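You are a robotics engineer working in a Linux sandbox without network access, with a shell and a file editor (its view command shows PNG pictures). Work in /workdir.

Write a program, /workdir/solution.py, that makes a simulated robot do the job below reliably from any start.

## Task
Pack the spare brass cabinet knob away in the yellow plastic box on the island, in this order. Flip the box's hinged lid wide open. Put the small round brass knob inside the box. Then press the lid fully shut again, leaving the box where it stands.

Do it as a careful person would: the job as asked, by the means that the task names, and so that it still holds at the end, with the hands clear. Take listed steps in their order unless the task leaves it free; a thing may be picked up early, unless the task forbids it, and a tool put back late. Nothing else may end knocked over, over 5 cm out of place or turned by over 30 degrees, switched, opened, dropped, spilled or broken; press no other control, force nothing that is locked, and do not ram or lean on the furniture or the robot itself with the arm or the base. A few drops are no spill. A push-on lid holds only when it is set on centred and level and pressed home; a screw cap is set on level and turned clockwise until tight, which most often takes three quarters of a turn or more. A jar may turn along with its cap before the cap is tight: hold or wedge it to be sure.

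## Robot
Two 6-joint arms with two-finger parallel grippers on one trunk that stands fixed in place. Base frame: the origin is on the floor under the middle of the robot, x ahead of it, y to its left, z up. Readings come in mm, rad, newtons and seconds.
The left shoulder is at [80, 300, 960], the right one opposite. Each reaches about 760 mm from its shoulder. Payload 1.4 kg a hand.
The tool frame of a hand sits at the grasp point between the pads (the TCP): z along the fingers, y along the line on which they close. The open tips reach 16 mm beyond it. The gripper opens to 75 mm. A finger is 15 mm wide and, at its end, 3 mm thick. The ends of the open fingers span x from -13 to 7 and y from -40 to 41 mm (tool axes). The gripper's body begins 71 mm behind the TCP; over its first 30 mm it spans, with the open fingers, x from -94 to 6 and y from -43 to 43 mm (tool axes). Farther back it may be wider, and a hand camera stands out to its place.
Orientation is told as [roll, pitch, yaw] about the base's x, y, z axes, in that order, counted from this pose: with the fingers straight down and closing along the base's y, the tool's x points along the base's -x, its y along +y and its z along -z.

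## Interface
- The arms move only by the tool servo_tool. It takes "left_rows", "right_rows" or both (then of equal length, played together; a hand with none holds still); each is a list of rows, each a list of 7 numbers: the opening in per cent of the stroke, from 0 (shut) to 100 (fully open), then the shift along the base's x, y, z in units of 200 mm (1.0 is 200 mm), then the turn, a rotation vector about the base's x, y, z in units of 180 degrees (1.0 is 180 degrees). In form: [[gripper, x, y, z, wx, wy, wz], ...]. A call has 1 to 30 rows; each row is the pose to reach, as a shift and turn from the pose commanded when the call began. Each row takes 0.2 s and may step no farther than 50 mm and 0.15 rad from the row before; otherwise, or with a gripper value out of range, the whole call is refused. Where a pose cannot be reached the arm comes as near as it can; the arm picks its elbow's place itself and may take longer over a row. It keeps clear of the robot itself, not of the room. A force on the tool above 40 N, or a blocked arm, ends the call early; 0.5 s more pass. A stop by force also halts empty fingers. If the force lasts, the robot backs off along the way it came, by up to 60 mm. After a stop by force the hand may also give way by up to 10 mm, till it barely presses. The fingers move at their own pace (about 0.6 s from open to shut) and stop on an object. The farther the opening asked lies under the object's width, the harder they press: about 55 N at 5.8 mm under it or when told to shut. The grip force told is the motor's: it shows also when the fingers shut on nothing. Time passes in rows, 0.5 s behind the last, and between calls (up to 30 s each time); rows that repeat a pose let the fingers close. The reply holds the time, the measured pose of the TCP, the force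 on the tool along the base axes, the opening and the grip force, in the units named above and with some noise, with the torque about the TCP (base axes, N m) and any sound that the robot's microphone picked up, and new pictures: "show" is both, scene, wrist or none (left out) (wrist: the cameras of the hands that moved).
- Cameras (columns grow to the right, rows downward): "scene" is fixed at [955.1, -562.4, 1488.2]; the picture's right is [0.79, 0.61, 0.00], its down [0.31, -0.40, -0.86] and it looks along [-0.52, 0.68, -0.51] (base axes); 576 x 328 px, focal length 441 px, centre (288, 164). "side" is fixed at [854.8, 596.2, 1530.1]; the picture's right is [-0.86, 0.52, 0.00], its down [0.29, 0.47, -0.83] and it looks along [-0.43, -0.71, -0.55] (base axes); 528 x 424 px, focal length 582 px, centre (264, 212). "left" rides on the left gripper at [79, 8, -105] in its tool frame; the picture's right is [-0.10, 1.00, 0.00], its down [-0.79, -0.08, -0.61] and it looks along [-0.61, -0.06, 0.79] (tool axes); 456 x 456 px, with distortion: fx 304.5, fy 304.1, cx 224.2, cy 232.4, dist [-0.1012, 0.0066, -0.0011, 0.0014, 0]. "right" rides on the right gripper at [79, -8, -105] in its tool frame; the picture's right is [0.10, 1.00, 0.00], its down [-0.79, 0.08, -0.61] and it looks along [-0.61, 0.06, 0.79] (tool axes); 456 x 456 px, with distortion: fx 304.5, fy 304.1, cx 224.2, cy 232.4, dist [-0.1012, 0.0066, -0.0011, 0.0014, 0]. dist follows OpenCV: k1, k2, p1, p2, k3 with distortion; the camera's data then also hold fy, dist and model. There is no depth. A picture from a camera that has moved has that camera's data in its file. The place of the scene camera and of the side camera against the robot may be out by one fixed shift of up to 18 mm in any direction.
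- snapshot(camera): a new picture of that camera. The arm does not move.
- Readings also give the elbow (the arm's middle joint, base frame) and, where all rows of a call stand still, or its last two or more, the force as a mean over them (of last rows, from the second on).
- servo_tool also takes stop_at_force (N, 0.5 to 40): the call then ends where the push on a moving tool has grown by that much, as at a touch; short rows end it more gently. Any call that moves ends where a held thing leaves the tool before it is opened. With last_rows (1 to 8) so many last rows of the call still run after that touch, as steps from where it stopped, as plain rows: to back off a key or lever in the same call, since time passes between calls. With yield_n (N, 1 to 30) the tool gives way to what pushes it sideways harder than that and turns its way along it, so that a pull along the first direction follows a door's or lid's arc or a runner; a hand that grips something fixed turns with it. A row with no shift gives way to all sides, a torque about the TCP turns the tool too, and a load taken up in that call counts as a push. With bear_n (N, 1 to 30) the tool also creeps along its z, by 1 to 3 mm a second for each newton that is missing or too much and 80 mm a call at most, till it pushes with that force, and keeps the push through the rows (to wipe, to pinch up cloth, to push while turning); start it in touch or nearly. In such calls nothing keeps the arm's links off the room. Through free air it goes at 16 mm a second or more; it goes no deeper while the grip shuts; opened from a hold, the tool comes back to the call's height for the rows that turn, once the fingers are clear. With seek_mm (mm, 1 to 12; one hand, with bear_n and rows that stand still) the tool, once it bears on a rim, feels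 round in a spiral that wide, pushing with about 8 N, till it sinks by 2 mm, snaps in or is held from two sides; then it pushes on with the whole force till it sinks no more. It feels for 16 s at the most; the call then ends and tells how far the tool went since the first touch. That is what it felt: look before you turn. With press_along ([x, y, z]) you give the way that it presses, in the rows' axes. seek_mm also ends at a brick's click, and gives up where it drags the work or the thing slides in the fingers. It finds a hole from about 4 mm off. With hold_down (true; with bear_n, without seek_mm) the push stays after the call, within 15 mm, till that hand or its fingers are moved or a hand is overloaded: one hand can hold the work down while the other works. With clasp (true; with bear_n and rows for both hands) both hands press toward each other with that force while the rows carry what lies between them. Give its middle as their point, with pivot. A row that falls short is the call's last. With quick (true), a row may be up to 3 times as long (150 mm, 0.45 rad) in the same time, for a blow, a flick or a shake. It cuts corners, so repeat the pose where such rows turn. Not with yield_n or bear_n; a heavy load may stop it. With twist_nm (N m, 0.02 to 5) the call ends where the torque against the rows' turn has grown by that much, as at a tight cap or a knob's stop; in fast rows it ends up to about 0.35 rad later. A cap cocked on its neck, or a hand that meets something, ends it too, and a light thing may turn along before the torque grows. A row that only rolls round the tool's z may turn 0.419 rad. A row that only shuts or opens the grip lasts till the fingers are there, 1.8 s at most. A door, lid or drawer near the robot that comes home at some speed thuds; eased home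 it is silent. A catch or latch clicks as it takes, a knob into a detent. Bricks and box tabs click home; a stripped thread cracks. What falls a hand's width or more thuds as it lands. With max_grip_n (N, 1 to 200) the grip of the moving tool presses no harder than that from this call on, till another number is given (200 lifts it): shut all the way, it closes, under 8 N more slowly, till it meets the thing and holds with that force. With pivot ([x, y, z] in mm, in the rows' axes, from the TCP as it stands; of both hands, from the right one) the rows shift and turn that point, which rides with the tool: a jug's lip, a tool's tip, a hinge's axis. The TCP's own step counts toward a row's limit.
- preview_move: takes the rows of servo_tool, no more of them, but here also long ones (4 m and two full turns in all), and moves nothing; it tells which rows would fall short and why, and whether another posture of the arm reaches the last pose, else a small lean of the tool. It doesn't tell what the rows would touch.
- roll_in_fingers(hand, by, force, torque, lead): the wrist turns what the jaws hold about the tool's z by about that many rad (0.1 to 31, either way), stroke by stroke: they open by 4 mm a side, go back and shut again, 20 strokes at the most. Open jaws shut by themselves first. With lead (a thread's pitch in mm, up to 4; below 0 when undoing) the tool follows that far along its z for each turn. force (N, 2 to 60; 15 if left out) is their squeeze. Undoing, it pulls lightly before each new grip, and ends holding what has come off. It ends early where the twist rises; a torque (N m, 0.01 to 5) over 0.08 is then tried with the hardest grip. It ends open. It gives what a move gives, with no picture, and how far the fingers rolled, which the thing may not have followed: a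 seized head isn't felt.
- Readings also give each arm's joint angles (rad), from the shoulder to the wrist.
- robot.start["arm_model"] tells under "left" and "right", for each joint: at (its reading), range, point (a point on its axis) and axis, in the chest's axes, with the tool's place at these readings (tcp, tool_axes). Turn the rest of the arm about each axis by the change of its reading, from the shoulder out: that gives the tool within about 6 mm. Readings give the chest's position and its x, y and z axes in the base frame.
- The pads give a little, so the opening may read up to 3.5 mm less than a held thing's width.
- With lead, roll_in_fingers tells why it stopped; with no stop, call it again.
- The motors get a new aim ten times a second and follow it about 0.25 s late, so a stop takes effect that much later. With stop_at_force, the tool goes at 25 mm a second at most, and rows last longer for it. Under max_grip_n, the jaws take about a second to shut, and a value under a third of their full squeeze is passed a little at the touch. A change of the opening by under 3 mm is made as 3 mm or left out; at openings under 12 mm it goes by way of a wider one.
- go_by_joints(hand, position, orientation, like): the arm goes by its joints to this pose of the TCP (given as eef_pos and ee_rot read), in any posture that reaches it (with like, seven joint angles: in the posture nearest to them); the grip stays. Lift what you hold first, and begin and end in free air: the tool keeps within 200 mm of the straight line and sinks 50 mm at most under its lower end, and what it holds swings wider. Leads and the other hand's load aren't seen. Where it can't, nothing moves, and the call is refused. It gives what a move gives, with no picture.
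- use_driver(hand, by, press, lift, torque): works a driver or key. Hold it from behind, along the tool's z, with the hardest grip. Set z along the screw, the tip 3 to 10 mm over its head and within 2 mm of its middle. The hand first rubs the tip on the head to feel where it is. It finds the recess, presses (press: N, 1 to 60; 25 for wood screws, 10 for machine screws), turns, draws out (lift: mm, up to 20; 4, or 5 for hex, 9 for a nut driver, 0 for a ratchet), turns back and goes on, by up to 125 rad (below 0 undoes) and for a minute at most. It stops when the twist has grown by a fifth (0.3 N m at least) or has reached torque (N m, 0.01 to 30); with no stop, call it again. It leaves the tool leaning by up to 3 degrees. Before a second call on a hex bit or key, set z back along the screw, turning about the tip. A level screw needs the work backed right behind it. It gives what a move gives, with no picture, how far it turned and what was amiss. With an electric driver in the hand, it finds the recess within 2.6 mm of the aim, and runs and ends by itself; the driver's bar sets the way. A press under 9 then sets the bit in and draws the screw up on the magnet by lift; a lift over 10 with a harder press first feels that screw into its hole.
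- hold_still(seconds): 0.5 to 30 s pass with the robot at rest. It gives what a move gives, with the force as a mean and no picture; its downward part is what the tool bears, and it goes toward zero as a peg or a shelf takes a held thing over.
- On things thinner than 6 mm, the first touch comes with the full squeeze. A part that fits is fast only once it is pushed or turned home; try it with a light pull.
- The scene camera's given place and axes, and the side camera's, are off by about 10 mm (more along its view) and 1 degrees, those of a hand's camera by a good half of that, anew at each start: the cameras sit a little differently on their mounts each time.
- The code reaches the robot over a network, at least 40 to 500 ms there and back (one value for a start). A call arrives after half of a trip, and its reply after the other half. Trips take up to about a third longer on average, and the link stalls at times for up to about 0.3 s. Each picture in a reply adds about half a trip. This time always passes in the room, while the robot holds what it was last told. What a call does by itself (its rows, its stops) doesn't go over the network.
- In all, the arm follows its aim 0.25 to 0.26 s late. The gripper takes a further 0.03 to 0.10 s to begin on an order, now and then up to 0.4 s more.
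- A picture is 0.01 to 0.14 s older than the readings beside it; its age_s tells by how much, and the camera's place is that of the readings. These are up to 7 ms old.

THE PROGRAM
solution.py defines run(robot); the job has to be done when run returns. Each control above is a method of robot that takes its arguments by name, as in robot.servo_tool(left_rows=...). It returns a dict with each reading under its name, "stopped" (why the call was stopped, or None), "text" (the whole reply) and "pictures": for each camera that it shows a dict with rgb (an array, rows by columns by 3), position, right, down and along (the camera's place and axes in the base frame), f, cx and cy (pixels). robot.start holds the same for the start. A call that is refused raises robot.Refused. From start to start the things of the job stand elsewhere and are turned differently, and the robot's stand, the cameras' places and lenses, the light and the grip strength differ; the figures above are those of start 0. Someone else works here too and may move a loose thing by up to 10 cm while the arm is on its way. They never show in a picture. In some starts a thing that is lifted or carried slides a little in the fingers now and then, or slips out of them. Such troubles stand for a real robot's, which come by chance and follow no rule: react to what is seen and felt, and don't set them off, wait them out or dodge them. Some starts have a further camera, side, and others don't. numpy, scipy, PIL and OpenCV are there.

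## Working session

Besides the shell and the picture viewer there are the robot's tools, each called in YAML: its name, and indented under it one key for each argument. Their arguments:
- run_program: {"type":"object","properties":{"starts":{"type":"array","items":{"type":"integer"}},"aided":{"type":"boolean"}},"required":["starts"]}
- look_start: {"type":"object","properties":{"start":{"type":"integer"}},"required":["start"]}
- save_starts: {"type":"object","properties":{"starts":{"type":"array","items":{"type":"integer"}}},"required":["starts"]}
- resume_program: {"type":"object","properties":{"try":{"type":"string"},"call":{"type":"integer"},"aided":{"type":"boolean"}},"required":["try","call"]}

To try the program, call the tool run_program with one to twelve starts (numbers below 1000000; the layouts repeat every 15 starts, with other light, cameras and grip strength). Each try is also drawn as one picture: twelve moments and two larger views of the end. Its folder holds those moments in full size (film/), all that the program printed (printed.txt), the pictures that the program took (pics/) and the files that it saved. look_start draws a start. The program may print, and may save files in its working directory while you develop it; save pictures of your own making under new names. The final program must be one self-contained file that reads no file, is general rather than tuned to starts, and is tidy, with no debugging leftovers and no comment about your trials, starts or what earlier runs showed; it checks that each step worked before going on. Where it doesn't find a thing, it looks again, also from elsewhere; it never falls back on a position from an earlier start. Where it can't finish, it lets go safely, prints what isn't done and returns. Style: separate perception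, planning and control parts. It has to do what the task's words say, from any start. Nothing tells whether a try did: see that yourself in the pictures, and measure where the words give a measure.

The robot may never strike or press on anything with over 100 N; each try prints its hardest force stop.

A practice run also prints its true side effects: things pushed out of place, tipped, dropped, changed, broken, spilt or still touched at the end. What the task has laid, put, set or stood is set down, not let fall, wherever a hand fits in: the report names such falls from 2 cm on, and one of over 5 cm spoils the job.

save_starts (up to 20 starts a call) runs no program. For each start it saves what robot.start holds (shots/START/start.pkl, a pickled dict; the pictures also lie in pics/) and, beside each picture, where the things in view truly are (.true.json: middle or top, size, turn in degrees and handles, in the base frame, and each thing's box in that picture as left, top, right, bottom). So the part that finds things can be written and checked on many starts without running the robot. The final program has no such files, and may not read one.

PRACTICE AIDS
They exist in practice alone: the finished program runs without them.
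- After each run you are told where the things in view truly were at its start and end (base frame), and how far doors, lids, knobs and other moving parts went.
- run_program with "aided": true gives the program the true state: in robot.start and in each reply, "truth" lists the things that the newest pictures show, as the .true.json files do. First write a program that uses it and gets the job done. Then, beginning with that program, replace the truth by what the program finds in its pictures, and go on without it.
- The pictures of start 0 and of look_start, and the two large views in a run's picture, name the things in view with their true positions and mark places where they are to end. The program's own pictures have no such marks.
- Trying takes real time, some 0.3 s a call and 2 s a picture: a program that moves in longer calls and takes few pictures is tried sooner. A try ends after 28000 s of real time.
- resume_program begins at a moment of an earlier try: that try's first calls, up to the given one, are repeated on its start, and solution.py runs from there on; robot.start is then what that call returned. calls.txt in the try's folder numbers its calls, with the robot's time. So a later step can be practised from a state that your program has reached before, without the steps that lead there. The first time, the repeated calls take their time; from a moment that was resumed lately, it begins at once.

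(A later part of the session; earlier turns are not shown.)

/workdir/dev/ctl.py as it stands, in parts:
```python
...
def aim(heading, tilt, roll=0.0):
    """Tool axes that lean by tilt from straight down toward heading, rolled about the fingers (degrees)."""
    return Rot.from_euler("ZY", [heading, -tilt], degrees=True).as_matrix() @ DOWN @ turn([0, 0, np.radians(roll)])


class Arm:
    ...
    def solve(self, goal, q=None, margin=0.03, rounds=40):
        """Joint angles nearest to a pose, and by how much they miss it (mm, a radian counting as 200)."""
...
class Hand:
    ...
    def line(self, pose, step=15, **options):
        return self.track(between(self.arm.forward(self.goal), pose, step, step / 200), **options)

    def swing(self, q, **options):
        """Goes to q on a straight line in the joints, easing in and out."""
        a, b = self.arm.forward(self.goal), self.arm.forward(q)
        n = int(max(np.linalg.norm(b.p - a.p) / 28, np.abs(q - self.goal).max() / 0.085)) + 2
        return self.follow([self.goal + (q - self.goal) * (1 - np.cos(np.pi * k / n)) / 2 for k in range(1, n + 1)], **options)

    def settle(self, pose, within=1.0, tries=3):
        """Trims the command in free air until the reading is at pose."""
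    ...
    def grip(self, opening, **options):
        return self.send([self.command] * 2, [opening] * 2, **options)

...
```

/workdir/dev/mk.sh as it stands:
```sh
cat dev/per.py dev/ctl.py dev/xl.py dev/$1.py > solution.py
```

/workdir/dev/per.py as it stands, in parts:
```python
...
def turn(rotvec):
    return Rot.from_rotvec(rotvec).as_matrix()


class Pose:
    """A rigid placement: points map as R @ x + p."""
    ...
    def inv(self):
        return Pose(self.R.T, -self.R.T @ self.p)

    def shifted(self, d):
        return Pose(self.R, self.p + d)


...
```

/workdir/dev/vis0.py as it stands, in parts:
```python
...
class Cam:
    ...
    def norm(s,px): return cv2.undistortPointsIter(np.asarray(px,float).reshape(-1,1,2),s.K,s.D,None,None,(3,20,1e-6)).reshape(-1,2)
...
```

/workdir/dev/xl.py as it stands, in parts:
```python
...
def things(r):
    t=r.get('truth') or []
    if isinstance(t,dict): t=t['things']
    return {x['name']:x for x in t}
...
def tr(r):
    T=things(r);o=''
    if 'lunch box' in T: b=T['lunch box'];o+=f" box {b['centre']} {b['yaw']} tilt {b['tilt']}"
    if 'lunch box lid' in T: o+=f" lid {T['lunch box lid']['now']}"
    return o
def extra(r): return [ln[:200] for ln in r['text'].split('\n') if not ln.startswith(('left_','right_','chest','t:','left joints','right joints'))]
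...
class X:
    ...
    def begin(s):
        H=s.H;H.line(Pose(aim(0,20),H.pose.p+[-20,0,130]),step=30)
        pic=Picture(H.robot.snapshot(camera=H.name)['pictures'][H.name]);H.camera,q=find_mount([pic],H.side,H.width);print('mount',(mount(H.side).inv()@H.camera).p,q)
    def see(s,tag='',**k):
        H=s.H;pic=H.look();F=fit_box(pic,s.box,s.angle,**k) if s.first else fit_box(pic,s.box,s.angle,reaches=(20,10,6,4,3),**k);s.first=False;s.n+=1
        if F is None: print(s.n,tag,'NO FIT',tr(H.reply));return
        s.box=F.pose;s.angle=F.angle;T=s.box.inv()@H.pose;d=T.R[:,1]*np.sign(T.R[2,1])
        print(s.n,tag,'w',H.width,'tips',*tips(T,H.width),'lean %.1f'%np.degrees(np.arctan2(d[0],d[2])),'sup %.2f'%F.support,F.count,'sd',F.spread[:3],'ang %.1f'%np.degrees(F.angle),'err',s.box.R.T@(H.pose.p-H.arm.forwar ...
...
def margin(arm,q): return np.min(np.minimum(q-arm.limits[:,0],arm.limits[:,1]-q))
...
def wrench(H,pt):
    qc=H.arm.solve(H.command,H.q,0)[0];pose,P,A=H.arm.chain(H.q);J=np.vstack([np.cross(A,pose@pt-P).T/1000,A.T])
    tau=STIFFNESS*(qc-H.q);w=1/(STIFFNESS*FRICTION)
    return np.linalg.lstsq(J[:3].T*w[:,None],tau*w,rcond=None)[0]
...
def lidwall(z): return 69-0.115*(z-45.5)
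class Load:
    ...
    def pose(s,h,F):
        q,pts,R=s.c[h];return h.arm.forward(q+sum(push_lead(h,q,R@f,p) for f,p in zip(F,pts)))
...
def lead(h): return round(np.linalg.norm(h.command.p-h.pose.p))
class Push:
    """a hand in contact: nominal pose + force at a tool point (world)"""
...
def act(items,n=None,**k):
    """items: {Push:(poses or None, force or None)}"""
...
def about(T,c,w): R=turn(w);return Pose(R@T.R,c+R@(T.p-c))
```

run_program:
  starts: [6]
  aided: true

```text
start 6: the program ran to its end; ended at 58 s after 41 calls; force stops 0; side effects: none; picture: runs/022_start6/film.png
truly, at the start (base frame, mm): lunch box lid middle [514.0, 68.0, 957.0], turned to -0.0 degrees (shut 0.0, open 105.0); brass cabinet knob middle [486.0, -128.0, 903.0], turned 54.0 degrees; lunch box middle [515.0, 65.0, 911.0], turned -163.0 degrees; shelf edge with loose banding middle [710.0, 300.0, 899.0], turned 90.0 degrees; undrilled drawer front middle [740.0, -370.0, 899.0], turned 88.0 degrees
truly, at the end (base frame, mm): lunch box lid middle [514.0, 68.0, 957.0], turned to -0.0 degrees (shut 0.0, open 105.0); brass cabinet knob middle [486.0, -128.0, 903.0], turned 54.0 degrees; lunch box middle [515.0, 65.0, 912.0], turned -163.0 degrees; patched filler panel middle [740.0, -20.0, 899.0], turned 92.0 degrees; shelf edge with loose banding middle [710.0, 300.0, 899.0], turned 90.0 degrees; undrilled drawer front middle [740.0, -370.0, 899.0], turned 88.0 degrees; cabinet bar pull middle [880.0, 0.0, 896.0], turned 90.0 degrees
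truly, parts that move: lunch box lid turns from 0 (shut) to 105 (open) degrees: -0 at the start, -0 to -0 on the way, -0 at the end
8 -0.3 -2.1] 15 23  box [515.0, 65.0, 912.0] -163.0 tilt 0 lid -0.0
caught A [68.2 56.8 44.4] edge [ 0.1 -0.1] back [-67.   54.5  52.6] F [-5.7  0.2 -1.2] Fb [ 4.8 -0.3 -2.1] 20 23  box [515.0, 65.0, 912.0] -163.0 tilt 0 lid 0.0
-1
N5 A [68.2 56.8 44.5] edge [ 0.1 -0.1] back [-66.7  54.7  52.5] F [-5.7  0.2 -1.2] Fb [ 4.9 -0.4 -1.5] 20 22  box [515.0, 65.0, 912.0] -163.0 tilt 0 lid 0.0
tw 5 A [68.9 57.8 44.7] edge [ 0.2 -5. ] back [-66.7  54.7  52.5] F [-6.1 -0.4 -2. ] Fb [ 4.9 -0.4 -1.5] 19 22  box [515.0, 65.0, 912.0] -163.0 tilt 0 lid 0.0
tw 10 A [68.9 55.5 45.6] edge [  0.1 -10.4] back [-66.7  54.7  52.5] F [-6.4 -0.6 -2.2] Fb [ 4.9 -0.4 -1.5] 20 22  box [515.0, 65.0, 912.0] -163.0 tilt 0 lid -0.0
tw 15 A [68.7 56.2 47.2] edge [  0.1 -15.7] back [-66.7  54.7  52.5] F [-6.2 -0.6 -1.9] Fb [ 4.9 -0.4 -1.5] 20 22  box [515.0, 65.0, 912.0] -163.0 tilt 0 lid -0.0
tw 21 A [68.1 55.1 47.1] edge [ -0.1 -20.7] back [-66.7  54.7  52.5] F [-6.  -0.7 -1.8] Fb [ 4.9 -0.4 -1.5] 20 22  box [515.0, 65.0, 912.0] -163.0 tilt 0 lid -0.0
tw 26 A [68.2 54.7 47.9] edge [ -0.2 -25.4] back [-66.7  54.7  52.5] F [-6.4 -0.9 -1.7] Fb [ 4.9 -0.4 -1.5] 21 22  box [515.0, 65.0, 912.0] -163.0 tilt 0 lid -0.0
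back A [68.6 54.8 47.1] edge [ 0.1 -0.5] back [-66.7  54.7  52.5] F [-4.7  0.4  0. ] Fb [ 4.9 -0.4 -1.5] 16 22  box [515.0, 65.0, 912.0] -163.0 tilt 0 lid -0.0
N9 A [66.8 54.3 50.2] edge [ 0.1 -0.3] back [-67.1  57.9  46.3] F [-8.8  0.2 -0.6] Fb [ 8.5 -0.2 -2.7] 28 40  box [515.0, 65.0, 912.0] -163.0 tilt 0 lid -0.0
tw 5 A [66.5 56.1 50.1] edge [ 0.4 -5.8] back [-67.1  57.9  46.3] F [-10.2  -0.3  -2.8] Fb [ 8.5 -0.2 -2.7] 30 40  box [515.0, 65.0, 912.0] -163.0 tilt 0 lid -0.0
tw 10 A [66.3 54.9 50.6] edge [  0.3 -10.9] back [-67.1  57.9  46.3] F [-10.5  -0.7  -2.9] Fb [ 8.5 -0.2 -2.7] 32 40  box [515.0, 65.0, 912.0] -163.0 tilt 0 lid -0.0
tw 15 A [66.  54.3 51.5] edge [  0.1 -16.2] back [-67.1  57.9  46.3] F [-10.2  -0.7  -2.4] Fb [ 8.5 -0.2 -2.7] 32 40  box [515.0, 65.0, 912.0] -163.0 tilt 0 lid -0.0
tw 21 A [66.1 52.8 52.4] edge [ -0.3 -21.3] back [-67.1  57.9  46.3] F [-10.6  -0.8  -3.1] Fb [ 8.5 -0.2 -2.7] 34 40  box [515.0, 65.0, 912.0] -163.0 tilt 0 lid -0.0
unload A [70.9 56.4 44.4] edge [ -0.1 -20.7] back [-71.   51.3  49.6] F [-1.2 -0.3 -1.5] Fb [0.3 0.1 0.7] 2 8  box [515.0, 65.0, 912.0] -163.0 tilt 0 lid -0.0
end A [102.6  59.4  57.1] edge [  0.  -20.1] back [-101.9   50.    78.3] F [0.8 0.1 0.7] Fb [-0.7  0.7  1.5] 2 7  box [515.0, 65.0, 912.0] -163.0 tilt 0 lid -0.0
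```

```bash
cd /workdir; cut -c1-260 $(ls -d runs/* | tail -1)/printed.txt
```

```text
mount [ 4.6 -7.1  5.2] 6.8525060113703375
mount [-1.3 -6.8 -1. ] 6.6103771686327555
1 far w 69.9 tips [130.6  45.6 114.1] [ 77.2  44.9 168. ] lean -44.7 sup 0.96 204 sd [0.4 0.2 0.3] ang 0.0 err [-1.8 -0.9 -0.8] g 0.1  box [515.0, 65.0, 911.0] -163.0 tilt 0 lid -0.0 
2 near w 69.9 tips [98.9 47.3 66.2] [ 46.9  47.5 121.5] lean -43.2 sup 0.92 214 sd [0.3 0.2 0.2] ang 0.0 err [-0.2  0.5 -2.2] g 0.1  box [515.0, 65.0, 911.0] -163.0 tilt 0 lid -0.0 
1 bfar w 0.0 tips [-135.4   50.8  114. ] [-137.9   45.3  114. ] lean -88.3 sup 0.63 136 sd [0.5 0.2 0.3] ang 0.0 err [-0.4 -3.   1.8] g 40.6  box [515.0, 65.0, 911.0] -163.0 tilt 0 lid -0.0 
2 bnear w 0.0 tips [-105.1   49.4   61.4] [-102.6   54.8   61.5] lean 88.5 sup 0.82 145 sd [0.5 0.3 0.5] ang 0.0 err [-0.2 -0.1 -4.5] g 40.3  box [515.0, 65.0, 911.0] -163.0 tilt 0 lid -0.0 
touch A [68.9 54.4 49.9] edge [-0.2 -0.2] back [-67.5  48.5  57.6] F [-1.2  0.1 -1.4] Fb [ 0.4 -0.1 -0.2] 4 3  box [515.0, 65.0, 912.0] -163.0 tilt 0 lid -0.0
N A [67.8 55.2 50.9] edge [ 0.2 -0.3] back [-67.   54.5  52.6] F [-4.7  0.2  0.1] Fb [ 4.8 -0.3 -2.1] 18 23  box [515.0, 65.0, 912.0] -163.0 tilt 0 lid -0.0
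down A [69.3 56.5 42.8] edge [0.1 0.2] back [-67.   54.5  52.6] F [-5.2 -0.1 -4.6] Fb [ 4.8 -0.3 -2.1] 15 23  box [515.0, 65.0, 912.0] -163.0 tilt 0 lid -0.0
caught A [68.2 56.8 44.4] edge [ 0.1 -0.1] back [-67.   54.5  52.6] F [-5.7  0.2 -1.2] Fb [ 4.8 -0.3 -2.1] 20 23  box [515.0, 65.0, 912.0] -163.0 tilt 0 lid 0.0
-1
N5 A [68.2 56.8 44.5] edge [ 0.1 -0.1] back [-66.7  54.7  52.5] F [-5.7  0.2 -1.2] Fb [ 4.9 -0.4 -1.5] 20 22  box [515.0, 65.0, 912.0] -163.0 tilt 0 lid 0.0
tw 5 A [68.9 57.8 44.7] edge [ 0.2 -5. ] back [-66.7  54.7  52.5] F [-6.1 -0.4 -2. ] Fb [ 4.9 -0.4 -1.5] 19 22  box [515.0, 65.0, 912.0] -163.0 tilt 0 lid 0.0
tw 10 A [68.9 55.5 45.6] edge [  0.1 -10.4] back [-66.7  54.7  52.5] F [-6.4 -0.6 -2.2] Fb [ 4.9 -0.4 -1.5] 20 22  box [515.0, 65.0, 912.0] -163.0 tilt 0 lid -0.0
tw 15 A [68.7 56.2 47.2] edge [  0.1 -15.7] back [-66.7  54.7  52.5] F [-6.2 -0.6 -1.9] Fb [ 4.9 -0.4 -1.5] 20 22  box [515.0, 65.0, 912.0] -163.0 tilt 0 lid -0.0
tw 21 A [68.1 55.1 47.1] edge [ -0.1 -20.7] back [-66.7  54.7  52.5] F [-6.  -0.7 -1.8] Fb [ 4.9 -0.4 -1.5] 20 22  box [515.0, 65.0, 912.0] -163.0 tilt 0 lid -0.0
tw 26 A [68.2 54.7 47.9] edge [ -0.2 -25.4] back [-66.7  54.7  52.5] F [-6.4 -0.9 -1.7] Fb [ 4.9 -0.4 -1.5] 21 22  box [515.0, 65.0, 912.0] -163.0 tilt 0 lid -0.0
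back A [68.6 54.8 47.1] edge [ 0.1 -0.5] back [-66.7  54.7  52.5] F [-4.7  0.4  0. ] Fb [ 4.9 -0.4 -1.5] 16 22  box [515.0, 65.0, 912.0] -163.0 tilt 0 lid -0.0
N9 A [66.8 54.3 50.2] edge [ 0.1 -0.3] back [-67.1  57.9  46.3] F [-8.8  0.2 -0.6] Fb [ 8.5 -0.2 -2.7] 28 40  box [515.0, 65.0, 912.0] -163.0 tilt 0 lid -0.0
tw 5 A [66.5 56.1 50.1] edge [ 0.4 -5.8] back [-67.1  57.9  46.3] F [-10.2  -0.3  -2.8] Fb [ 8.5 -0.2 -2.7] 30 40  box [515.0, 65.0, 912.0] -163.0 tilt 0 lid -0.0
tw 10 A [66.3 54.9 50.6] edge [  0.3 -10.9] back [-67.1  57.9  46.3] F [-10.5  -0.7  -2.9] Fb [ 8.5 -0.2 -2.7] 32 40  box [515.0, 65.0, 912.0] -163.0 tilt 0 lid -0.0
tw 15 A [66.  54.3 51.5] edge [  0.1 -16.2] back [-67.1  57.9  46.3] F [-10.2  -0.7  -2.4] Fb [ 8.5 -0.2 -2.7] 32 40  box [515.0, 65.0, 912.0] -163.0 tilt 0 lid -0.0
tw 21 A [66.1 52.8 52.4] edge [ -0.3 -21.3] back [-67.1  57.9  46.3] F [-10.6  -0.8  -3.1] Fb [ 8.5 -0.2 -2.7] 34 40  box [515.0, 65.0, 912.0] -163.0 tilt 0 lid -0.0
unload A [70.9 56.4 44.4] edge [ -0.1 -20.7] back [-71.   51.3  49.6] F [-1.2 -0.3 -1.5] Fb [0.3 0.1 0.7] 2 8  box [515.0, 65.0, 912.0] -163.0 tilt 0 lid -0.0
end A [102.6  59.4  57.1] edge [  0.  -20.1] back [-101.9   50.    78.3] F [0.8 0.1 0.7] Fb [-0.7  0.7  1.5] 2 7  box [515.0, 65.0, 912.0] -163.0 tilt 0 lid -0.0
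```

```bash
cd /workdir; cat >> dev/xl.py <<'E'
def pry2(side,w,pitch=45,ya=47,za=44.5,drop=12,gap=1.5):
    """A at y=side*ya in the seam, B toward the middle and lower by drop; +x side up"""
    p=np.radians(pitch);R0=np.array([[-np.sin(p),0,np.cos(p)],[0,0,0],[-np.cos(p),0,-np.sin(p)]]);R0[1]=np.cross(R0[2],R0[0]);R0=R0.T
    s=np.sign(R0[1,1])*side;A=np.array([6.5,s*(w/2+1.5),16]);B=A*[1,-1,1]
    R=turn([side*np.arcsin(drop/(w+3)),0,0])@turn([0,0,side*gap/(w+3)])@R0
    return Pose(R,np.array([69,side*ya,za])-R@A),A,B
E
cat > dev/e20.py <<'E'
def run(robot):
    x=X(robot,'left');H=x.H;x.begin();y=X(robot,'right');B=y.H;y.begin();B.grip(0)
    w=40;c=[]
    for side in (1,-1):
        T,A,Bp=pry2(side,w,za=49);r=[H.arm.solve(x.box@about(T,T@A,[-side*f,0,0])) for f in (0,0.5)];print(side,T@A,T@Bp,r);c.append((min(margin(H.arm,q)-e for q,e in r),side))
    side=max(c)[1];T,A,Bp=pry2(side,w,za=49)
    Rb=aim(-25,55);pb=np.array([-6.5,0,16]);Tb=Pose(Rb,np.array([-lidwall(57),side*35,57])-Rb@pb)
    H.swing(H.arm.solve(x.box@T.shifted([60,0,70]))[0],opening=w);x.see('far')
    H.line(x.box@T.shifted([30,0,10]));x.see('near')
    B.swing(B.arm.solve(y.box@Tb.shifted([-60,0,70]))[0],opening=0);y.see('bfar')
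    B.line(y.box@Tb.shifted([-30,0,20]));y.see('bnear')
    g=y.box@Tb.shifted([-8,0,0]);B.line(g,step=6);B.settle(g)
    g=x.box@T.shifted([12,0,0]);H.line(g,step=6);H.settle(g);keep=x.box;kb=y.box
    B.line(kb@Tb,step=2);H.line(keep@T,step=2)
    a,b=Push(H,A),Push(B,pb)
    def show(tag):
        Tm=keep.inv()@H.pose;p=Tm@A;print(tag,'A',p,'B',Tm@Bp,'back',kb.inv()@B.pose@pb,'F',keep.R.T@wrench(H,A),'M',keep.R.T@H.reply['left_wrist_torque']*10,'Fb',kb.R.T@wrench(B,pb),lead(H),lead(B),tr(H.reply),*extra(H.reply));return p
    show('touch');act({a:(None,keep.R@[-5,0,0]),b:(None,kb.R@[5,0,-1])});show('N')
    act({a:([keep@T.shifted([0,0,-k]) for k in range(1,7)],keep.R@[-5,0,-4])},show='wrist');p=show('down')
    T=T.shifted(p-T@A+[0,0,0.3]);N=10
    act({a:([keep@T],keep.R@[-N,0,-3]),b:(None,kb.R@[N,0,-2])},show='wrist');show(f'N{N}');ph=0
    for k in range(14):
        act({a:([keep@about(T,T@A,[-side*(ph+d),0,0]) for d in (.02,.04)],None)},show='wrist');ph+=.04;p=show(f'tw {np.degrees(ph):.0f}')
        if things(H.reply)['lunch box lid']['now']>4 or np.linalg.norm(p-T@A)>10: break
    act({a:(None,np.zeros(3)),b:(None,np.zeros(3))},show='both');show('unload')
    B.line(B.pose.shifted(kb.R@[-30,0,30]));H.line(H.pose.shifted(keep.R@[30,0,5]),show='both',step=4);show('end')
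E
sh dev/mk.sh e20
```

```text
(no output)
```

run_program:
  starts: [6]
  aided: true

```text
start 6: the program ran to its end; ended at 58 s after 41 calls; force stops 0; side effects: none; picture: runs/023_start6/film.png
truly, at the start (base frame, mm): lunch box lid middle [514.0, 68.0, 957.0], turned to -0.0 degrees (shut 0.0, open 105.0); brass cabinet knob middle [486.0, -128.0, 903.0], turned 54.0 degrees; lunch box middle [515.0, 65.0, 911.0], turned -163.0 degrees; shelf edge with loose banding middle [710.0, 300.0, 899.0], turned 90.0 degrees; undrilled drawer front middle [740.0, -370.0, 899.0], turned 88.0 degrees
truly, at the end (base frame, mm): lunch box lid middle [519.0, 67.0, 957.0], turned to -0.0 degrees (shut 0.0, open 105.0); brass cabinet knob middle [486.0, -128.0, 903.0], turned 54.0 degrees; lunch box middle [520.0, 65.0, 912.0], turned -161.0 degrees; patched filler panel middle [740.0, -20.0, 899.0], turned 92.0 degrees; shelf edge with loose banding middle [710.0, 300.0, 899.0], turned 90.0 degrees; cabinet bar pull middle [880.0, 0.0, 896.0], turned 90.0 degrees; cabinet bar pull middle [925.0, 0.0, 896.0], turned 93.0 degrees; undrilled drawer front middle [740.0, -370.0, 899.0], turned 88.0 degrees; drawer bottom on its frame middle [900.0, 320.0, 901.0], turned 90.0 degrees
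truly, parts that move: lunch box lid turns from 0 (shut) to 105 (open) degrees: -0 at the start, -0 to 0.1 on the way, -0 at the end
2] F [-7.8  1.3 -2.2] M [-1.7 -0.7  2.7] Fb [ 9.4 -0.1 -1.8] 28 56  box [515.0, 65.0, 912.0] -163.0 tilt 0 lid 0.0
tw 5 A [ 66.8 -44.4  43.3] B [68.4 -2.3 34.6] back [-63.1 -33.3  58.2] F [-8.3  0.7 -2.3] M [-1.5 -0.8  2.4] Fb [ 9.4 -0.1 -1.8] 27 56  box [515.0, 65.0, 912.0] -163.0 tilt 0 lid 0.0
tw 7 A [ 66.9 -44.2  43.2] B [68.5 -1.9 36.2] back [-63.1 -33.3  58.2] F [-8.   0.8 -2.1] M [-1.5 -1.3  2.8] Fb [ 9.4 -0.1 -1.8] 27 56  box [515.0, 65.0, 912.0] -163.0 tilt 0 lid 0.0
tw 9 A [ 66.8 -43.2  43.1] B [68.4 -0.5 37.9] back [-63.1 -33.3  58.2] F [-8.   0.7 -2.1] M [-1.9 -1.1  2.5] Fb [ 9.4 -0.1 -1.8] 26 56  box [515.0, 65.0, 912.0] -163.0 tilt 0 lid 0.0
tw 11 A [ 66.6 -43.5  43.1] B [68.3 -0.7 39.4] back [-63.1 -33.3  58.2] F [-8.4  0.5 -2.1] M [-1.2 -1.6  2.6] Fb [ 9.4 -0.1 -1.8] 25 56  box [515.0, 65.0, 912.0] -163.0 tilt 0 lid 0.0
tw 14 A [ 66.7 -43.6  43.2] B [68.6 -0.7 40.8] back [-63.1 -33.3  58.2] F [-8.3  0.3 -2.4] M [-1.8 -0.2  1. ] Fb [ 9.4 -0.1 -1.8] 25 56  box [515.0, 65.0, 912.0] -163.0 tilt 0 lid 0.0
tw 16 A [ 66.7 -43.9  43.1] B [69.  -1.  41.6] back [-63.1 -33.3  58.2] F [-7.9 -0.1 -2.1] M [-3.9 -0.1  1.6] Fb [ 9.4 -0.1 -1.8] 25 56  box [515.0, 65.0, 912.0] -163.0 tilt 0 lid 0.1
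tw 18 A [ 66.9 -45.6  44. ] B [69.3 -2.6 43.4] back [-63.1 -33.3  58.2] F [-8.2 -0.2 -2.5] M [-5.  -0.5  1.6] Fb [ 9.4 -0.1 -1.8] 26 56  box [516.0, 66.0, 914.0] -163.0 tilt 1 lid 0.1
tw 21 A [ 66.8 -47.2  45.1] B [69.4 -4.3 45.7] back [-63.1 -33.3  58.2] F [-8.4 -0.4 -2.7] M [-5.  -0.4  1.4] Fb [ 9.4 -0.1 -1.8] 27 56  box [516.0, 66.0, 916.0] -164.0 tilt 3 lid 0.1
tw 23 A [ 66.8 -48.5  46.4] B [69.4 -5.6 48.2] back [-63.1 -33.3  58.2] F [-8.1  0.2 -2.4] M [-5.3 -0.8  0.4] Fb [ 9.4 -0.1 -1.8] 27 56  box [517.0, 67.0, 919.0] -164.0 tilt 4 lid 0.1
tw 25 A [ 67.1 -50.2  47.6] B [69.8 -7.4 50.8] back [-63.1 -33.3  58.2] F [-8.4  0.2 -2.9] M [-5.4 -0.6  1.3] Fb [ 9.4 -0.1 -1.8] 28 56  box [518.0, 67.0, 922.0] -164.0 tilt 6 lid 0.1
tw 28 A [ 67.  -51.9  48.8] B [69.8 -9.2 53.4] back [-63.1 -33.3  58.2] F [-8.5 -0.  -3.1] M [-5.4 -0.7  1.3] Fb [ 9.4 -0.1 -1.8] 29 56  box [519.0, 67.0, 925.0] -164.0 tilt 8 lid 0.1
unload A [ 72.9 -45.9  37.1] B [74.2 -3.7 45.8] back [-69.1 -34.4  53.7] F [-0.4 -0.2  0.9] M [-0.3 -0.9 -0.3] Fb [0.2 0.1 0.2] 5 4  box [520.0, 66.0, 912.0] -161.0 tilt 1 lid 0.0
end A [103.7 -46.9  40.8] B [104.8  -4.8  49.5] back [-100.5  -33.5   81.7] F [1.4 0.5 1. ] M [-0.2  0.1  0.2] Fb [-0.2  0.8  0.1] 7 1  box [520.0, 65.0, 912.0] -161.0 tilt 0 lid -0.0
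```

```bash
cd /workdir; cut -c1-260 $(ls -d runs/* | tail -1)/printed.txt
```

```text
mount [ 4.6 -7.1  5.2] 6.8064945298115545
mount [-1.3 -6.8 -1. ] 6.590835940800863
1 [69. 47. 49.] [70.5  5.7 37. ] [(array([0. , 0.5, 1.7, 0.9, 0.8, 2. ]), np.float64(7.345019924251118)), (array([0.1, 0.2, 2.1, 0.3, 0.9, 2. ]), np.float64(6.100456395375892))]
-1 [ 69. -47.  49.] [70.5 -5.7 37. ] [(array([0. , 0.4, 1.8, 0.4, 0.9, 1.9]), np.float64(0.00017157282366506266)), (array([-0. ,  0.7,  1.4,  1.1,  0.8,  1.9]), np.float64(0.00040031337242988236))]
1 far w 40.1 tips [129.4  -8.3 102.3] [127.7 -52.8 114.3] lean -8.1 sup 0.94 184 sd [0.2 0.2 0.4] ang 0.0 err [ 0.4 -2.4  1.8] g 0.1  box [515.0, 65.0, 911.0] -163.0 tilt 0 lid -0.0 
2 near w 40.1 tips [101.2  -4.2  45.3] [100.2 -48.3  58.6] lean -4.6 sup 0.85 175 sd [0.2 0.4 0.5] ang 0.0 err [-0.9  1.1 -1.9] g 0.0  box [515.0, 65.0, 911.0] -163.0 tilt 0 lid -0.0 
1 bfar w 0.0 tips [-132.7  -13.1  102.7] [-135.3  -18.6  102.8] lean -88.2 sup 0.70 146 sd [0.4 0.2 0.2] ang 0.0 err [ 0.4 -0.   1.6] g 40.3  box [515.0, 65.0, 911.0] -163.0 tilt 0 lid -0.0 
2 bnear w 0.0 tips [-105.9  -32.3   56. ] [-103.3  -26.9   56. ] lean 88.5 sup 0.89 125 sd [0.6 0.4 0.7] ang 0.0 err [  0.2   1.  -13.2] g 39.8  box [515.0, 65.0, 911.0] -163.0 tilt 0 lid -0.0 
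touch A [ 69.  -48.3  48.9] B [70.4 -7.1 36.8] back [-69.6 -35.2  52.2] F [-1.4 -0.5 -0.9] M [0.  0.5 0. ] Fb [ 0.4  0.2 -0.2] 3 8  box [515.0, 65.0, 912.0] -163.0 tilt 0 lid -0.0
N A [ 67.2 -46.8  51.1] B [69.  -5.7 38.6] back [-65.3 -35.6  62.3] F [-4.5  0.  -0.3] M [-0.1 -0.1  1.3] Fb [ 4.9 -0.3 -1.2] 17 29  box [515.0, 65.0, 912.0] -163.0 tilt 0 lid -0.0
down A [ 68.4 -44.1  42.1] B [70.  -2.8 30.2] back [-65.3 -35.6  62.3] F [-5.2 -0.1 -4.2] M [-0.8 -0.2  1.8] Fb [ 4.9 -0.3 -1.2] 28 29  box [515.0, 65.0, 912.0] -163.0 tilt 0 lid -0.0
N10 A [ 66.5 -43.4  43.9] B [67.9 -2.2 31.6] back [-63.1 -33.3  58.2] F [-9.9  0.3 -3.8] M [-0.3  0.1  1.7] Fb [ 9.4 -0.1 -1.8] 31 56  box [515.0, 65.0, 912.0] -163.0 tilt 0 lid 0.0
tw 2 A [ 66.9 -44.7  43.2] B [68.4 -3.1 32.6] back [-63.1 -33.3  58.2] F [-7.8  1.3 -2.2] M [-1.7 -0.7  2.7] Fb [ 9.4 -0.1 -1.8] 28 56  box [515.0, 65.0, 912.0] -163.0 tilt 0 lid 0.0
tw 5 A [ 66.8 -44.4  43.3] B [68.4 -2.3 34.6] back [-63.1 -33.3  58.2] F [-8.3  0.7 -2.3] M [-1.5 -0.8  2.4] Fb [ 9.4 -0.1 -1.8] 27 56  box [515.0, 65.0, 912.0] -163.0 tilt 0 lid 0.0
tw 7 A [ 66.9 -44.2  43.2] B [68.5 -1.9 36.2] back [-63.1 -33.3  58.2] F [-8.   0.8 -2.1] M [-1.5 -1.3  2.8] Fb [ 9.4 -0.1 -1.8] 27 56  box [515.0, 65.0, 912.0] -163.0 tilt 0 lid 0.0
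tw 9 A [ 66.8 -43.2  43.1] B [68.4 -0.5 37.9] back [-63.1 -33.3  58.2] F [-8.   0.7 -2.1] M [-1.9 -1.1  2.5] Fb [ 9.4 -0.1 -1.8] 26 56  box [515.0, 65.0, 912.0] -163.0 tilt 0 lid 0.0
tw 11 A [ 66.6 -43.5  43.1] B [68.3 -0.7 39.4] back [-63.1 -33.3  58.2] F [-8.4  0.5 -2.1] M [-1.2 -1.6  2.6] Fb [ 9.4 -0.1 -1.8] 25 56  box [515.0, 65.0, 912.0] -163.0 tilt 0 lid 0.0
tw 14 A [ 66.7 -43.6  43.2] B [68.6 -0.7 40.8] back [-63.1 -33.3  58.2] F [-8.3  0.3 -2.4] M [-1.8 -0.2  1. ] Fb [ 9.4 -0.1 -1.8] 25 56  box [515.0, 65.0, 912.0] -163.0 tilt 0 lid 0.0
tw 16 A [ 66.7 -43.9  43.1] B [69.  -1.  41.6] back [-63.1 -33.3  58.2] F [-7.9 -0.1 -2.1] M [-3.9 -0.1  1.6] Fb [ 9.4 -0.1 -1.8] 25 56  box [515.0, 65.0, 912.0] -163.0 tilt 0 lid 0.1
tw 18 A [ 66.9 -45.6  44. ] B [69.3 -2.6 43.4] back [-63.1 -33.3  58.2] F [-8.2 -0.2 -2.5] M [-5.  -0.5  1.6] Fb [ 9.4 -0.1 -1.8] 26 56  box [516.0, 66.0, 914.0] -163.0 tilt 1 lid 0.1
tw 21 A [ 66.8 -47.2  45.1] B [69.4 -4.3 45.7] back [-63.1 -33.3  58.2] F [-8.4 -0.4 -2.7] M [-5.  -0.4  1.4] Fb [ 9.4 -0.1 -1.8] 27 56  box [516.0, 66.0, 916.0] -164.0 tilt 3 lid 0.1
tw 23 A [ 66.8 -48.5  46.4] B [69.4 -5.6 48.2] back [-63.1 -33.3  58.2] F [-8.1  0.2 -2.4] M [-5.3 -0.8  0.4] Fb [ 9.4 -0.1 -1.8] 27 56  box [517.0, 67.0, 919.0] -164.0 tilt 4 lid 0.1
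tw 25 A [ 67.1 -50.2  47.6] B [69.8 -7.4 50.8] back [-63.1 -33.3  58.2] F [-8.4  0.2 -2.9] M [-5.4 -0.6  1.3] Fb [ 9.4 -0.1 -1.8] 28 56  box [518.0, 67.0, 922.0] -164.0 tilt 6 lid 0.1
tw 28 A [ 67.  -51.9  48.8] B [69.8 -9.2 53.4] back [-63.1 -33.3  58.2] F [-8.5 -0.  -3.1] M [-5.4 -0.7  1.3] Fb [ 9.4 -0.1 -1.8] 29 56  box [519.0, 67.0, 925.0] -164.0 tilt 8 lid 0.1
unload A [ 72.9 -45.9  37.1] B [74.2 -3.7 45.8] back [-69.1 -34.4  53.7] F [-0.4 -0.2  0.9] M [-0.3 -0.9 -0.3] Fb [0.2 0.1 0.2] 5 4  box [520.0, 66.0, 912.0] -161.0 tilt 1 lid 0.0
end A [103.7 -46.9  40.8] B [104.8  -4.8  49.5] back [-100.5  -33.5   81.7] F [1.4 0.5 1. ] M [-0.2  0.1  0.2] Fb [-0.2  0.8  0.1] 7 1  box [520.0, 65.0, 912.0] -161.0 tilt 0 lid -0.0
```

```bash
cd /workdir; sed -e 's/w=40;c=\[\]/w=23;c=[]/; s/pry2(side,w,za=49)/pry2(side,w,za=48,ya=45,drop=9.5)/g; s/N=10/N=17/; s/b:(None,kb.R@\[N,0,-2\])/b:(None,kb.R@[N-1.5,0,-5])/; s/-N,0,-3\]/-N,0,-4]/; s/range(14)/range(20)/; s/side\*35,57/side*28,57/' dev/e20.py > dev/e21.py; sed -i "s/\['now'\]>4 or/['now']>4 or things(H.reply)['lunch box']['tilt']>3 or/" dev/e21.py; sh dev/mk.sh e21
```

```text
(no output)
```

run_program:
  starts: [6]
  aided: true

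```text
start 6: the program ran to its end; ended at 54 s after 34 calls; force stops 0; side effects: none; picture: runs/024_start6/film.png
truly, at the start (base frame, mm): lunch box lid middle [514.0, 68.0, 957.0], turned to -0.0 degrees (shut 0.0, open 105.0); brass cabinet knob middle [486.0, -128.0, 903.0], turned 54.0 degrees; lunch box middle [515.0, 65.0, 911.0], turned -163.0 degrees; shelf edge with loose banding middle [710.0, 300.0, 899.0], turned 90.0 degrees; undrilled drawer front middle [740.0, -370.0, 899.0], turned 88.0 degrees
truly, at the end (base frame, mm): lunch box lid middle [515.0, 74.0, 957.0], turned to -0.0 degrees (shut 0.0, open 105.0); brass cabinet knob middle [486.0, -128.0, 903.0], turned 54.0 degrees; lunch box middle [515.0, 72.0, 912.0], turned -168.0 degrees; patched filler panel middle [740.0, -20.0, 899.0], turned 92.0 degrees; shelf edge with loose banding middle [710.0, 300.0, 899.0], turned 90.0 degrees; cabinet bar pull middle [880.0, 0.0, 896.0], turned 90.0 degrees; cabinet bar pull middle [925.0, 0.0, 896.0], turned 93.0 degrees; undrilled drawer front middle [740.0, -370.0, 899.0], turned 88.0 degrees; drawer bottom on its frame middle [900.0, 320.0, 901.0], turned 90.0 degrees
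truly, parts that move: lunch box lid turns from 0 (shut) to 105 (open) degrees: -0 at the start, -0 to -0 on the way, -0 at the end
[515.0, 65.0, 911.0] -163.0 tilt 0 lid -0.0 
1 bfar w 0.0 tips [-132.4  -10.   103.5] [-135.   -15.4  103.6] lean -88.8 sup 0.63 143 sd [0.4 0.2 0.2] ang 0.0 err [ 0.9  0.5 -0.8] g 40.3  box [515.0, 65.0, 911.0] -163.0 tilt 0 lid -0.0 
2 bnear w 0.0 tips [-102.3  -19.6   62.2] [-104.9  -25.    62.2] lean -90.0 sup 0.93 135 sd [0.5 0.4 0.6] ang 0.0 err [ 1.3  1.1 -5.3] g 39.8  box [515.0, 65.0, 911.0] -163.0 tilt 0 lid -0.0 
touch A [ 68.7 -46.3  49.5] B [ 70.1 -22.2  39.8] back [-69.7 -28.3  52.3] F [-1.6 -0.9 -0.9] M [-0.3  0.8 -0.6] Fb [ 0.5 -0.  -0.7] 4 8  box [515.0, 65.0, 912.0] -163.0 tilt 0 lid -0.0
N A [ 67.4 -45.8  50.1] B [ 68.9 -21.8  40.3] back [-66.1 -27.3  56.9] F [-4.3  0.4 -0.1] M [-0.2 -0.7  1.2] Fb [ 4.9 -0.2 -1.1] 18 29  box [515.0, 65.0, 912.0] -163.0 tilt 0 lid -0.0
down A [ 68.5 -40.2  28.9] B [ 70.1 -15.8  20.1] back [-66.1 -27.3  56.9] F [-3.5  0.7 -2.6] M [ 2.2 -7.8  1. ] Fb [ 4.9 -0.2 -1.1] 18 29  box [514.0, 67.0, 912.0] -163.0 tilt 0 lid -0.0
N17 A [ 65.7 -39.3  29. ] B [ 67.1 -15.1  19.6] back [-59.3 -13.1  44.7] F [-16.1   0.6  -2.8] M [  3.9 -15.2   3.7] Fb [14.4 -1.4 -3.4] 52 78  box [513.0, 71.0, 912.0] -169.0 tilt 0 lid -0.0
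tw 2 A [ 65.8 -40.6  27.3] B [ 67.3 -16.1  18.7] back [-59.3 -13.1  44.7] F [-12.9   2.   -0.3] M [  0.8 -10.2   3.7] Fb [14.4 -1.4 -3.4] 48 78  box [513.0, 71.0, 912.0] -169.0 tilt 0 lid -0.0
tw 5 A [ 65.4 -41.7  25. ] B [ 67.  -17.   17.2] back [-59.3 -13.1  44.7] F [-12.    2.4   0.5] M [ 0.5 -9.   1.3] Fb [14.4 -1.4 -3.4] 49 78  box [513.0, 71.0, 912.0] -169.0 tilt 0 lid -0.0
tw 7 A [ 65.4 -42.4  23.4] B [ 67.  -17.5  16.3] back [-59.3 -13.1  44.7] F [-11.1   2.8   1.1] M [ 0.4 -8.9 -0.4] Fb [14.4 -1.4 -3.4] 49 78  box [513.0, 72.0, 912.0] -169.0 tilt 0 lid -0.0
tw 9 A [ 65.2 -42.7  21.3] B [ 67.  -17.5  15.1] back [-59.3 -13.1  44.7] F [-10.8   2.5   1.5] M [-0.6 -7.5 -0.2] Fb [14.4 -1.4 -3.4] 49 78  box [513.0, 72.0, 912.0] -169.0 tilt 0 lid -0.0
tw 11 A [ 65.2 -43.6  20.1] B [ 66.9 -18.2  14.7] back [-59.3 -13.1  44.7] F [-10.8   2.7   1.5] M [-0.4 -6.3 -1.4] Fb [14.4 -1.4 -3.4] 49 78  box [513.0, 72.0, 912.0] -169.0 tilt 0 lid -0.0
unload A [ 71.5 -42.8  24.5] B [ 72.8 -17.2  20.3] back [-69.1 -26.4  47.2] F [-0.2  0.1  0.6] M [ 0.2 -1.2  0.3] Fb [-0.3  0.4  1.2] 4 10  box [515.0, 72.0, 912.0] -168.0 tilt 0 lid -0.0
end A [101.5 -42.7  29.5] B [102.8 -17.1  25.4] back [-99.7 -26.3  78.6] F [1.5 0.8 1.1] M [-0.2  0.1  0.3] Fb [-0.1  0.5  0.3] 6 4  box [515.0, 72.0, 912.0] -168.0 tilt 0 lid -0.0
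```

```bash
cd /workdir; cut -c1-260 $(ls -d runs/* | tail -1)/printed.txt | head -22
```

```text
mount [ 4.6 -7.1  5.2] 6.844425111124016
mount [-1.3 -6.8 -1. ] 6.618592302518739
1 [69. 45. 48.] [70.5 20.8 38.5] [(array([0. , 0.5, 1.6, 1. , 0.7, 2. ]), np.float64(11.254252769500948)), (array([0.1, 0.3, 2. , 0.4, 0.9, 2. ]), np.float64(12.384486174846934))]
-1 [ 69. -45.  48.] [ 70.5 -20.8  38.5] [(array([0. , 0.4, 1.9, 0.3, 0.9, 1.9]), np.float64(0.0001270909828007268)), (array([-0. ,  0.7,  1.4,  1. ,  0.8,  1.9]), np.float64(0.00023599509495521976))]
1 far w 22.8 tips [129.2 -22.8 104.3] [127.6 -49.7 114.4] lean -9.2 sup 0.99 177 sd [0.2 0.4 0.6] ang 0.0 err [ 0.3 -2.8  2.6] g 0.1  box [515.0, 65.0, 911.0] -163.0 tilt 0 lid -0.0 
2 near w 22.8 tips [101.4 -20.   46.8] [100.  -46.6  57.6] lean -7.4 sup 0.85 169 sd [0.6 1.4 1.6] ang 0.0 err [-0.8  1.7 -1.7] g 0.1  box [515.0, 65.0, 911.0] -163.0 tilt 0 lid -0.0 
1 bfar w 0.0 tips [-132.4  -10.   103.5] [-135.   -15.4  103.6] lean -88.8 sup 0.63 143 sd [0.4 0.2 0.2] ang 0.0 err [ 0.9  0.5 -0.8] g 40.3  box [515.0, 65.0, 911.0] -163.0 tilt 0 lid -0.0 
2 bnear w 0.0 tips [-102.3  -19.6   62.2] [-104.9  -25.    62.2] lean -90.0 sup 0.93 135 sd [0.5 0.4 0.6] ang 0.0 err [ 1.3  1.1 -5.3] g 39.8  box [515.0, 65.0, 911.0] -163.0 tilt 0 lid -0.0 
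touch A [ 68.7 -46.3  49.5] B [ 70.1 -22.2  39.8] back [-69.7 -28.3  52.3] F [-1.6 -0.9 -0.9] M [-0.3  0.8 -0.6] Fb [ 0.5 -0.  -0.7] 4 8  box [515.0, 65.0, 912.0] -163.0 tilt 0 lid -0.0
N A [ 67.4 -45.8  50.1] B [ 68.9 -21.8  40.3] back [-66.1 -27.3  56.9] F [-4.3  0.4 -0.1] M [-0.2 -0.7  1.2] Fb [ 4.9 -0.2 -1.1] 18 29  box [515.0, 65.0, 912.0] -163.0 tilt 0 lid -0.0
down A [ 68.5 -40.2  28.9] B [ 70.1 -15.8  20.1] back [-66.1 -27.3  56.9] F [-3.5  0.7 -2.6] M [ 2.2 -7.8  1. ] Fb [ 4.9 -0.2 -1.1] 18 29  box [514.0, 67.0, 912.0] -163.0 tilt 0 lid -0.0
N17 A [ 65.7 -39.3  29. ] B [ 67.1 -15.1  19.6] back [-59.3 -13.1  44.7] F [-16.1   0.6  -2.8] M [  3.9 -15.2   3.7] Fb [14.4 -1.4 -3.4] 52 78  box [513.0, 71.0, 912.0] -169.0 tilt 0 lid -0.0
tw 2 A [ 65.8 -40.6  27.3] B [ 67.3 -16.1  18.7] back [-59.3 -13.1  44.7] F [-12.9   2.   -0.3] M [  0.8 -10.2   3.7] Fb [14.4 -1.4 -3.4] 48 78  box [513.0, 71.0, 912.0] -169.0 tilt 0 lid -0.0
tw 5 A [ 65.4 -41.7  25. ] B [ 67.  -17.   17.2] back [-59.3 -13.1  44.7] F [-12.    2.4   0.5] M [ 0.5 -9.   1.3] Fb [14.4 -1.4 -3.4] 49 78  box [513.0, 71.0, 912.0] -169.0 tilt 0 lid -0.0
tw 7 A [ 65.4 -42.4  23.4] B [ 67.  -17.5  16.3] back [-59.3 -13.1  44.7] F [-11.1   2.8   1.1] M [ 0.4 -8.9 -0.4] Fb [14.4 -1.4 -3.4] 49 78  box [513.0, 72.0, 912.0] -169.0 tilt 0 lid -0.0
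tw 9 A [ 65.2 -42.7  21.3] B [ 67.  -17.5  15.1] back [-59.3 -13.1  44.7] F [-10.8   2.5   1.5] M [-0.6 -7.5 -0.2] Fb [14.4 -1.4 -3.4] 49 78  box [513.0, 72.0, 912.0] -169.0 tilt 0 lid -0.0
tw 11 A [ 65.2 -43.6  20.1] B [ 66.9 -18.2  14.7] back [-59.3 -13.1  44.7] F [-10.8   2.7   1.5] M [-0.4 -6.3 -1.4] Fb [14.4 -1.4 -3.4] 49 78  box [513.0, 72.0, 912.0] -169.0 tilt 0 lid -0.0
unload A [ 71.5 -42.8  24.5] B [ 72.8 -17.2  20.3] back [-69.1 -26.4  47.2] F [-0.2  0.1  0.6] M [ 0.2 -1.2  0.3] Fb [-0.3  0.4  1.2] 4 10  box [515.0, 72.0, 912.0] -168.0 tilt 0 lid -0.0
end A [101.5 -42.7  29.5] B [102.8 -17.1  25.4] back [-99.7 -26.3  78.6] F [1.5 0.8 1.1] M [-0.2  0.1  0.3] Fb [-0.1  0.5  0.3] 6 4  box [515.0, 72.0, 912.0] -168.0 tilt 0 lid -0.0
```

```bash
cd /workdir; cat > dev/e22.py <<'E'
def run(robot,N=17,w=22):
    x=X(robot,'left');H=x.H;x.begin();y=X(robot,'right');B=y.H;y.begin();B.grip(0)
    side=-1;T,A,Bp=pry2(side,w,za=48,ya=48,drop=9,gap=2)
    Rb=aim(-20,55);pb=np.array([-6.5,0,16]);Tb=Pose(Rb,np.array([-lidwall(55),side*34,55])-Rb@pb)
    H.swing(H.arm.solve(x.box@T.shifted([70,30,70]))[0],opening=w);x.see('far')
    H.line(x.box@T.shifted([35,0,15]));x.see('near',tilt=0.015,yaw=0.015)
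    B.swing(B.arm.solve(y.box@Tb.shifted([-60,0,70]))[0],opening=0);y.see('bfar')
    B.line(y.box@Tb.shifted([-30,0,20]));y.see('bnear')
    g=y.box@Tb.shifted([-8,0,0]);B.line(g,step=6);B.settle(g)
    g=x.box@T.shifted([12,0,0]);H.line(g,step=6);H.settle(g);keep=x.box;kb=y.box
    B.line(kb@Tb,step=2);H.line(keep@T,step=2)
    a,b=Push(H,A),Push(B,pb)
    def show(tag):
        Tm=keep.inv()@H.pose;p=Tm@A;print(tag,'A',p,'B',Tm@Bp,'back',kb.inv()@B.pose@pb,'F',keep.R.T@wrench(H,A),'M',keep.R.T@H.reply['left_wrist_torque']*10,'Fb',kb.R.T@wrench(B,pb),lead(H),lead(B),tr(H.reply),*extra(H.reply));return p
    show('touch');act({a:(None,keep.R@[-5,0,-1]),b:(None,kb.R@[5,0,-1.5])},show='wrist');show('N')
    act({a:(None,keep.R@[-N,0,-3]),b:(None,kb.R@[N-1.5,0,-4])},show='wrist');p0=show(f'N{N}');ph=0
    for k in range(16):
        act({a:([keep@about(T,T@A,[-side*(ph+d),0,0]).shifted([0,0,-min(3,(ph+d)*10)]) for d in (.025,.05)],None)},show='wrist');ph+=.05;p=show(f'tw {np.degrees(ph):.0f}')
        if things(H.reply)['lunch box lid']['now']>4 or things(H.reply)['lunch box']['tilt']>3 or np.linalg.norm(p-p0)>14: break
    act({a:(None,np.zeros(3)),b:(None,np.zeros(3))},show='both');show('unload')
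    B.line(B.pose.shifted(kb.R@[-30,0,30]));H.line(H.pose.shifted(keep.R@[30,0,5]),show='both',step=4);show('end')
E
sh dev/mk.sh e22
```

```text
(no output)
```

run_program:
  starts: [6]
  aided: true

```text
start 6: the program ran to its end; ended at 54 s after 34 calls; force stops 0; side effects: none; picture: runs/025_start6/film.png
truly, at the start (base frame, mm): lunch box lid middle [514.0, 68.0, 957.0], turned to -0.0 degrees (shut 0.0, open 105.0); brass cabinet knob middle [486.0, -128.0, 903.0], turned 54.0 degrees; lunch box middle [515.0, 65.0, 911.0], turned -163.0 degrees; shelf edge with loose banding middle [710.0, 300.0, 899.0], turned 90.0 degrees; undrilled drawer front middle [740.0, -370.0, 899.0], turned 88.0 degrees
truly, at the end (base frame, mm): lunch box lid middle [509.0, 75.0, 957.0], turned to -0.0 degrees (shut 0.0, open 105.0); brass cabinet knob middle [486.0, -128.0, 903.0], turned 54.0 degrees; lunch box middle [509.0, 72.0, 912.0], turned -168.0 degrees; patched filler panel middle [740.0, -20.0, 899.0], turned 92.0 degrees; shelf edge with loose banding middle [710.0, 300.0, 899.0], turned 90.0 degrees; cabinet bar pull middle [880.0, 0.0, 896.0], turned 90.0 degrees; cabinet bar pull middle [925.0, 0.0, 896.0], turned 93.0 degrees; undrilled drawer front middle [740.0, -370.0, 899.0], turned 88.0 degrees; drawer bottom on its frame middle [900.0, 320.0, 901.0], turned 90.0 degrees
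truly, parts that move: lunch box lid turns from 0 (shut) to 105 (open) degrees: -0 at the start, -0 to -0 on the way, -0 at the end
ox [515.0, 65.0, 911.0] -163.0 tilt 0 lid -0.0 
1 bfar w 0.0 tips [-131.    -2.3   97.6] [-133.1   -7.9   97.7] lean -85.9 sup 0.70 157 sd [0.4 0.2 0.2] ang 0.0 err [ 0.9 -0.3  3. ] g 40.0  box [515.0, 65.0, 911.0] -163.0 tilt 0 lid -0.0 
2 bnear w 0.0 tips [-105.5  -22.7   68.7] [-107.7  -28.3   68.9] lean -85.3 sup 0.83 125 sd [0.5 0.4 0.6] ang 0.0 err [ 0.9 -2.   4.3] g 40.3  box [515.0, 65.0, 911.0] -163.0 tilt 0 lid -0.0 
touch A [ 73.3 -51.7  47.8] B [ 75.1 -28.4  38.7] back [-67.6 -30.8  48.1] F [-3.3 -1.2 -1.6] M [-0.1  0.  -0.2] Fb [-0.6  2.2 -0.5] 7 8  box [514.0, 69.0, 912.0] -162.0 tilt 0 lid -0.0
N A [ 71.4 -49.7  46.8] B [ 73.2 -26.4  37.8] back [-65.9 -27.1  49.3] F [-5.2  0.5 -1.1] M [-0.3 -0.4  0.4] Fb [ 4.8 -0.8 -0.8] 19 27  box [513.0, 70.0, 912.0] -165.0 tilt 0 lid -0.0
N17 A [ 67.  -47.6  45.9] B [ 69.1 -24.5  36.7] back [-59.8 -16.7  44.8] F [-15.   1.  -2.] M [-0.3 -0.   0.9] Fb [14.8 -2.1 -2.3] 54 79  box [508.0, 71.0, 912.0] -170.0 tilt 0 lid -0.0
tw 3 A [ 66.6 -50.8  44.3] B [ 68.7 -27.3  36.1] back [-59.8 -16.7  44.8] F [-13.5   1.7  -0.9] M [-0.9 -1.5  1. ] Fb [14.8 -2.1 -2.3] 53 79  box [508.0, 71.0, 912.0] -170.0 tilt 0 lid 0.0
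tw 6 A [ 66.6 -51.8  44.5] B [ 68.7 -28.1  37. ] back [-59.8 -16.7  44.8] F [-12.6   2.3  -0.2] M [-1.2 -3.1  0. ] Fb [14.8 -2.1 -2.3] 53 79  box [508.0, 71.0, 912.0] -170.0 tilt 0 lid 0.0
tw 9 A [ 66.8 -52.6  44.3] B [ 69.  -28.5  37.9] back [-59.8 -16.7  44.8] F [-13.2   1.6  -0.5] M [-2.  -1.6 -0.9] Fb [14.8 -2.1 -2.3] 53 79  box [508.0, 71.0, 912.0] -170.0 tilt 0 lid -0.0
tw 11 A [ 67.  -52.8  43.9] B [ 69.2 -28.4  38.6] back [-59.8 -16.7  44.8] F [-13.2   1.8  -0.6] M [-1.9 -1.7 -1.2] Fb [14.8 -2.1 -2.3] 52 79  box [508.0, 71.0, 912.0] -170.0 tilt 0 lid -0.0
tw 14 A [ 66.9 -48.3  37. ] B [ 69.3 -23.7  33.5] back [-59.8 -16.7  44.8] F [-13.3   1.    0.1] M [-1.4 -0.9 -0.7] Fb [14.8 -2.1 -2.3] 52 79  box [508.0, 72.0, 912.0] -170.0 tilt 0 lid -0.0
tw 17 A [ 68.9 -41.5  22.7] B [ 71.1 -16.7  21.6] back [-59.8 -16.7  44.8] F [-13.1   0.6   1.4] M [-1.  -1.8 -0.2] Fb [14.8 -2.1 -2.3] 56 79  box [508.0, 74.0, 912.0] -169.0 tilt 0 lid -0.0
unload A [ 73.5 -50.   31.7] B [ 75.2 -25.   30.7] back [-70.1 -30.   45.2] F [-0.1  0.1  1.4] M [-0.5 -1.   0.5] Fb [-0.   0.2  0.5] 12 9  box [509.0, 72.0, 912.0] -168.0 tilt 0 lid -0.0
end A [106.6 -50.6  25.7] B [108.1 -25.6  25.1] back [-100.8  -13.5   66. ] F [1.1 0.7 0.8] M [ 0.1 -0.7  0.2] Fb [-0.4  0.4  1. ] 6 6  box [509.0, 72.0, 912.0] -168.0 tilt 0 lid -0.0
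```

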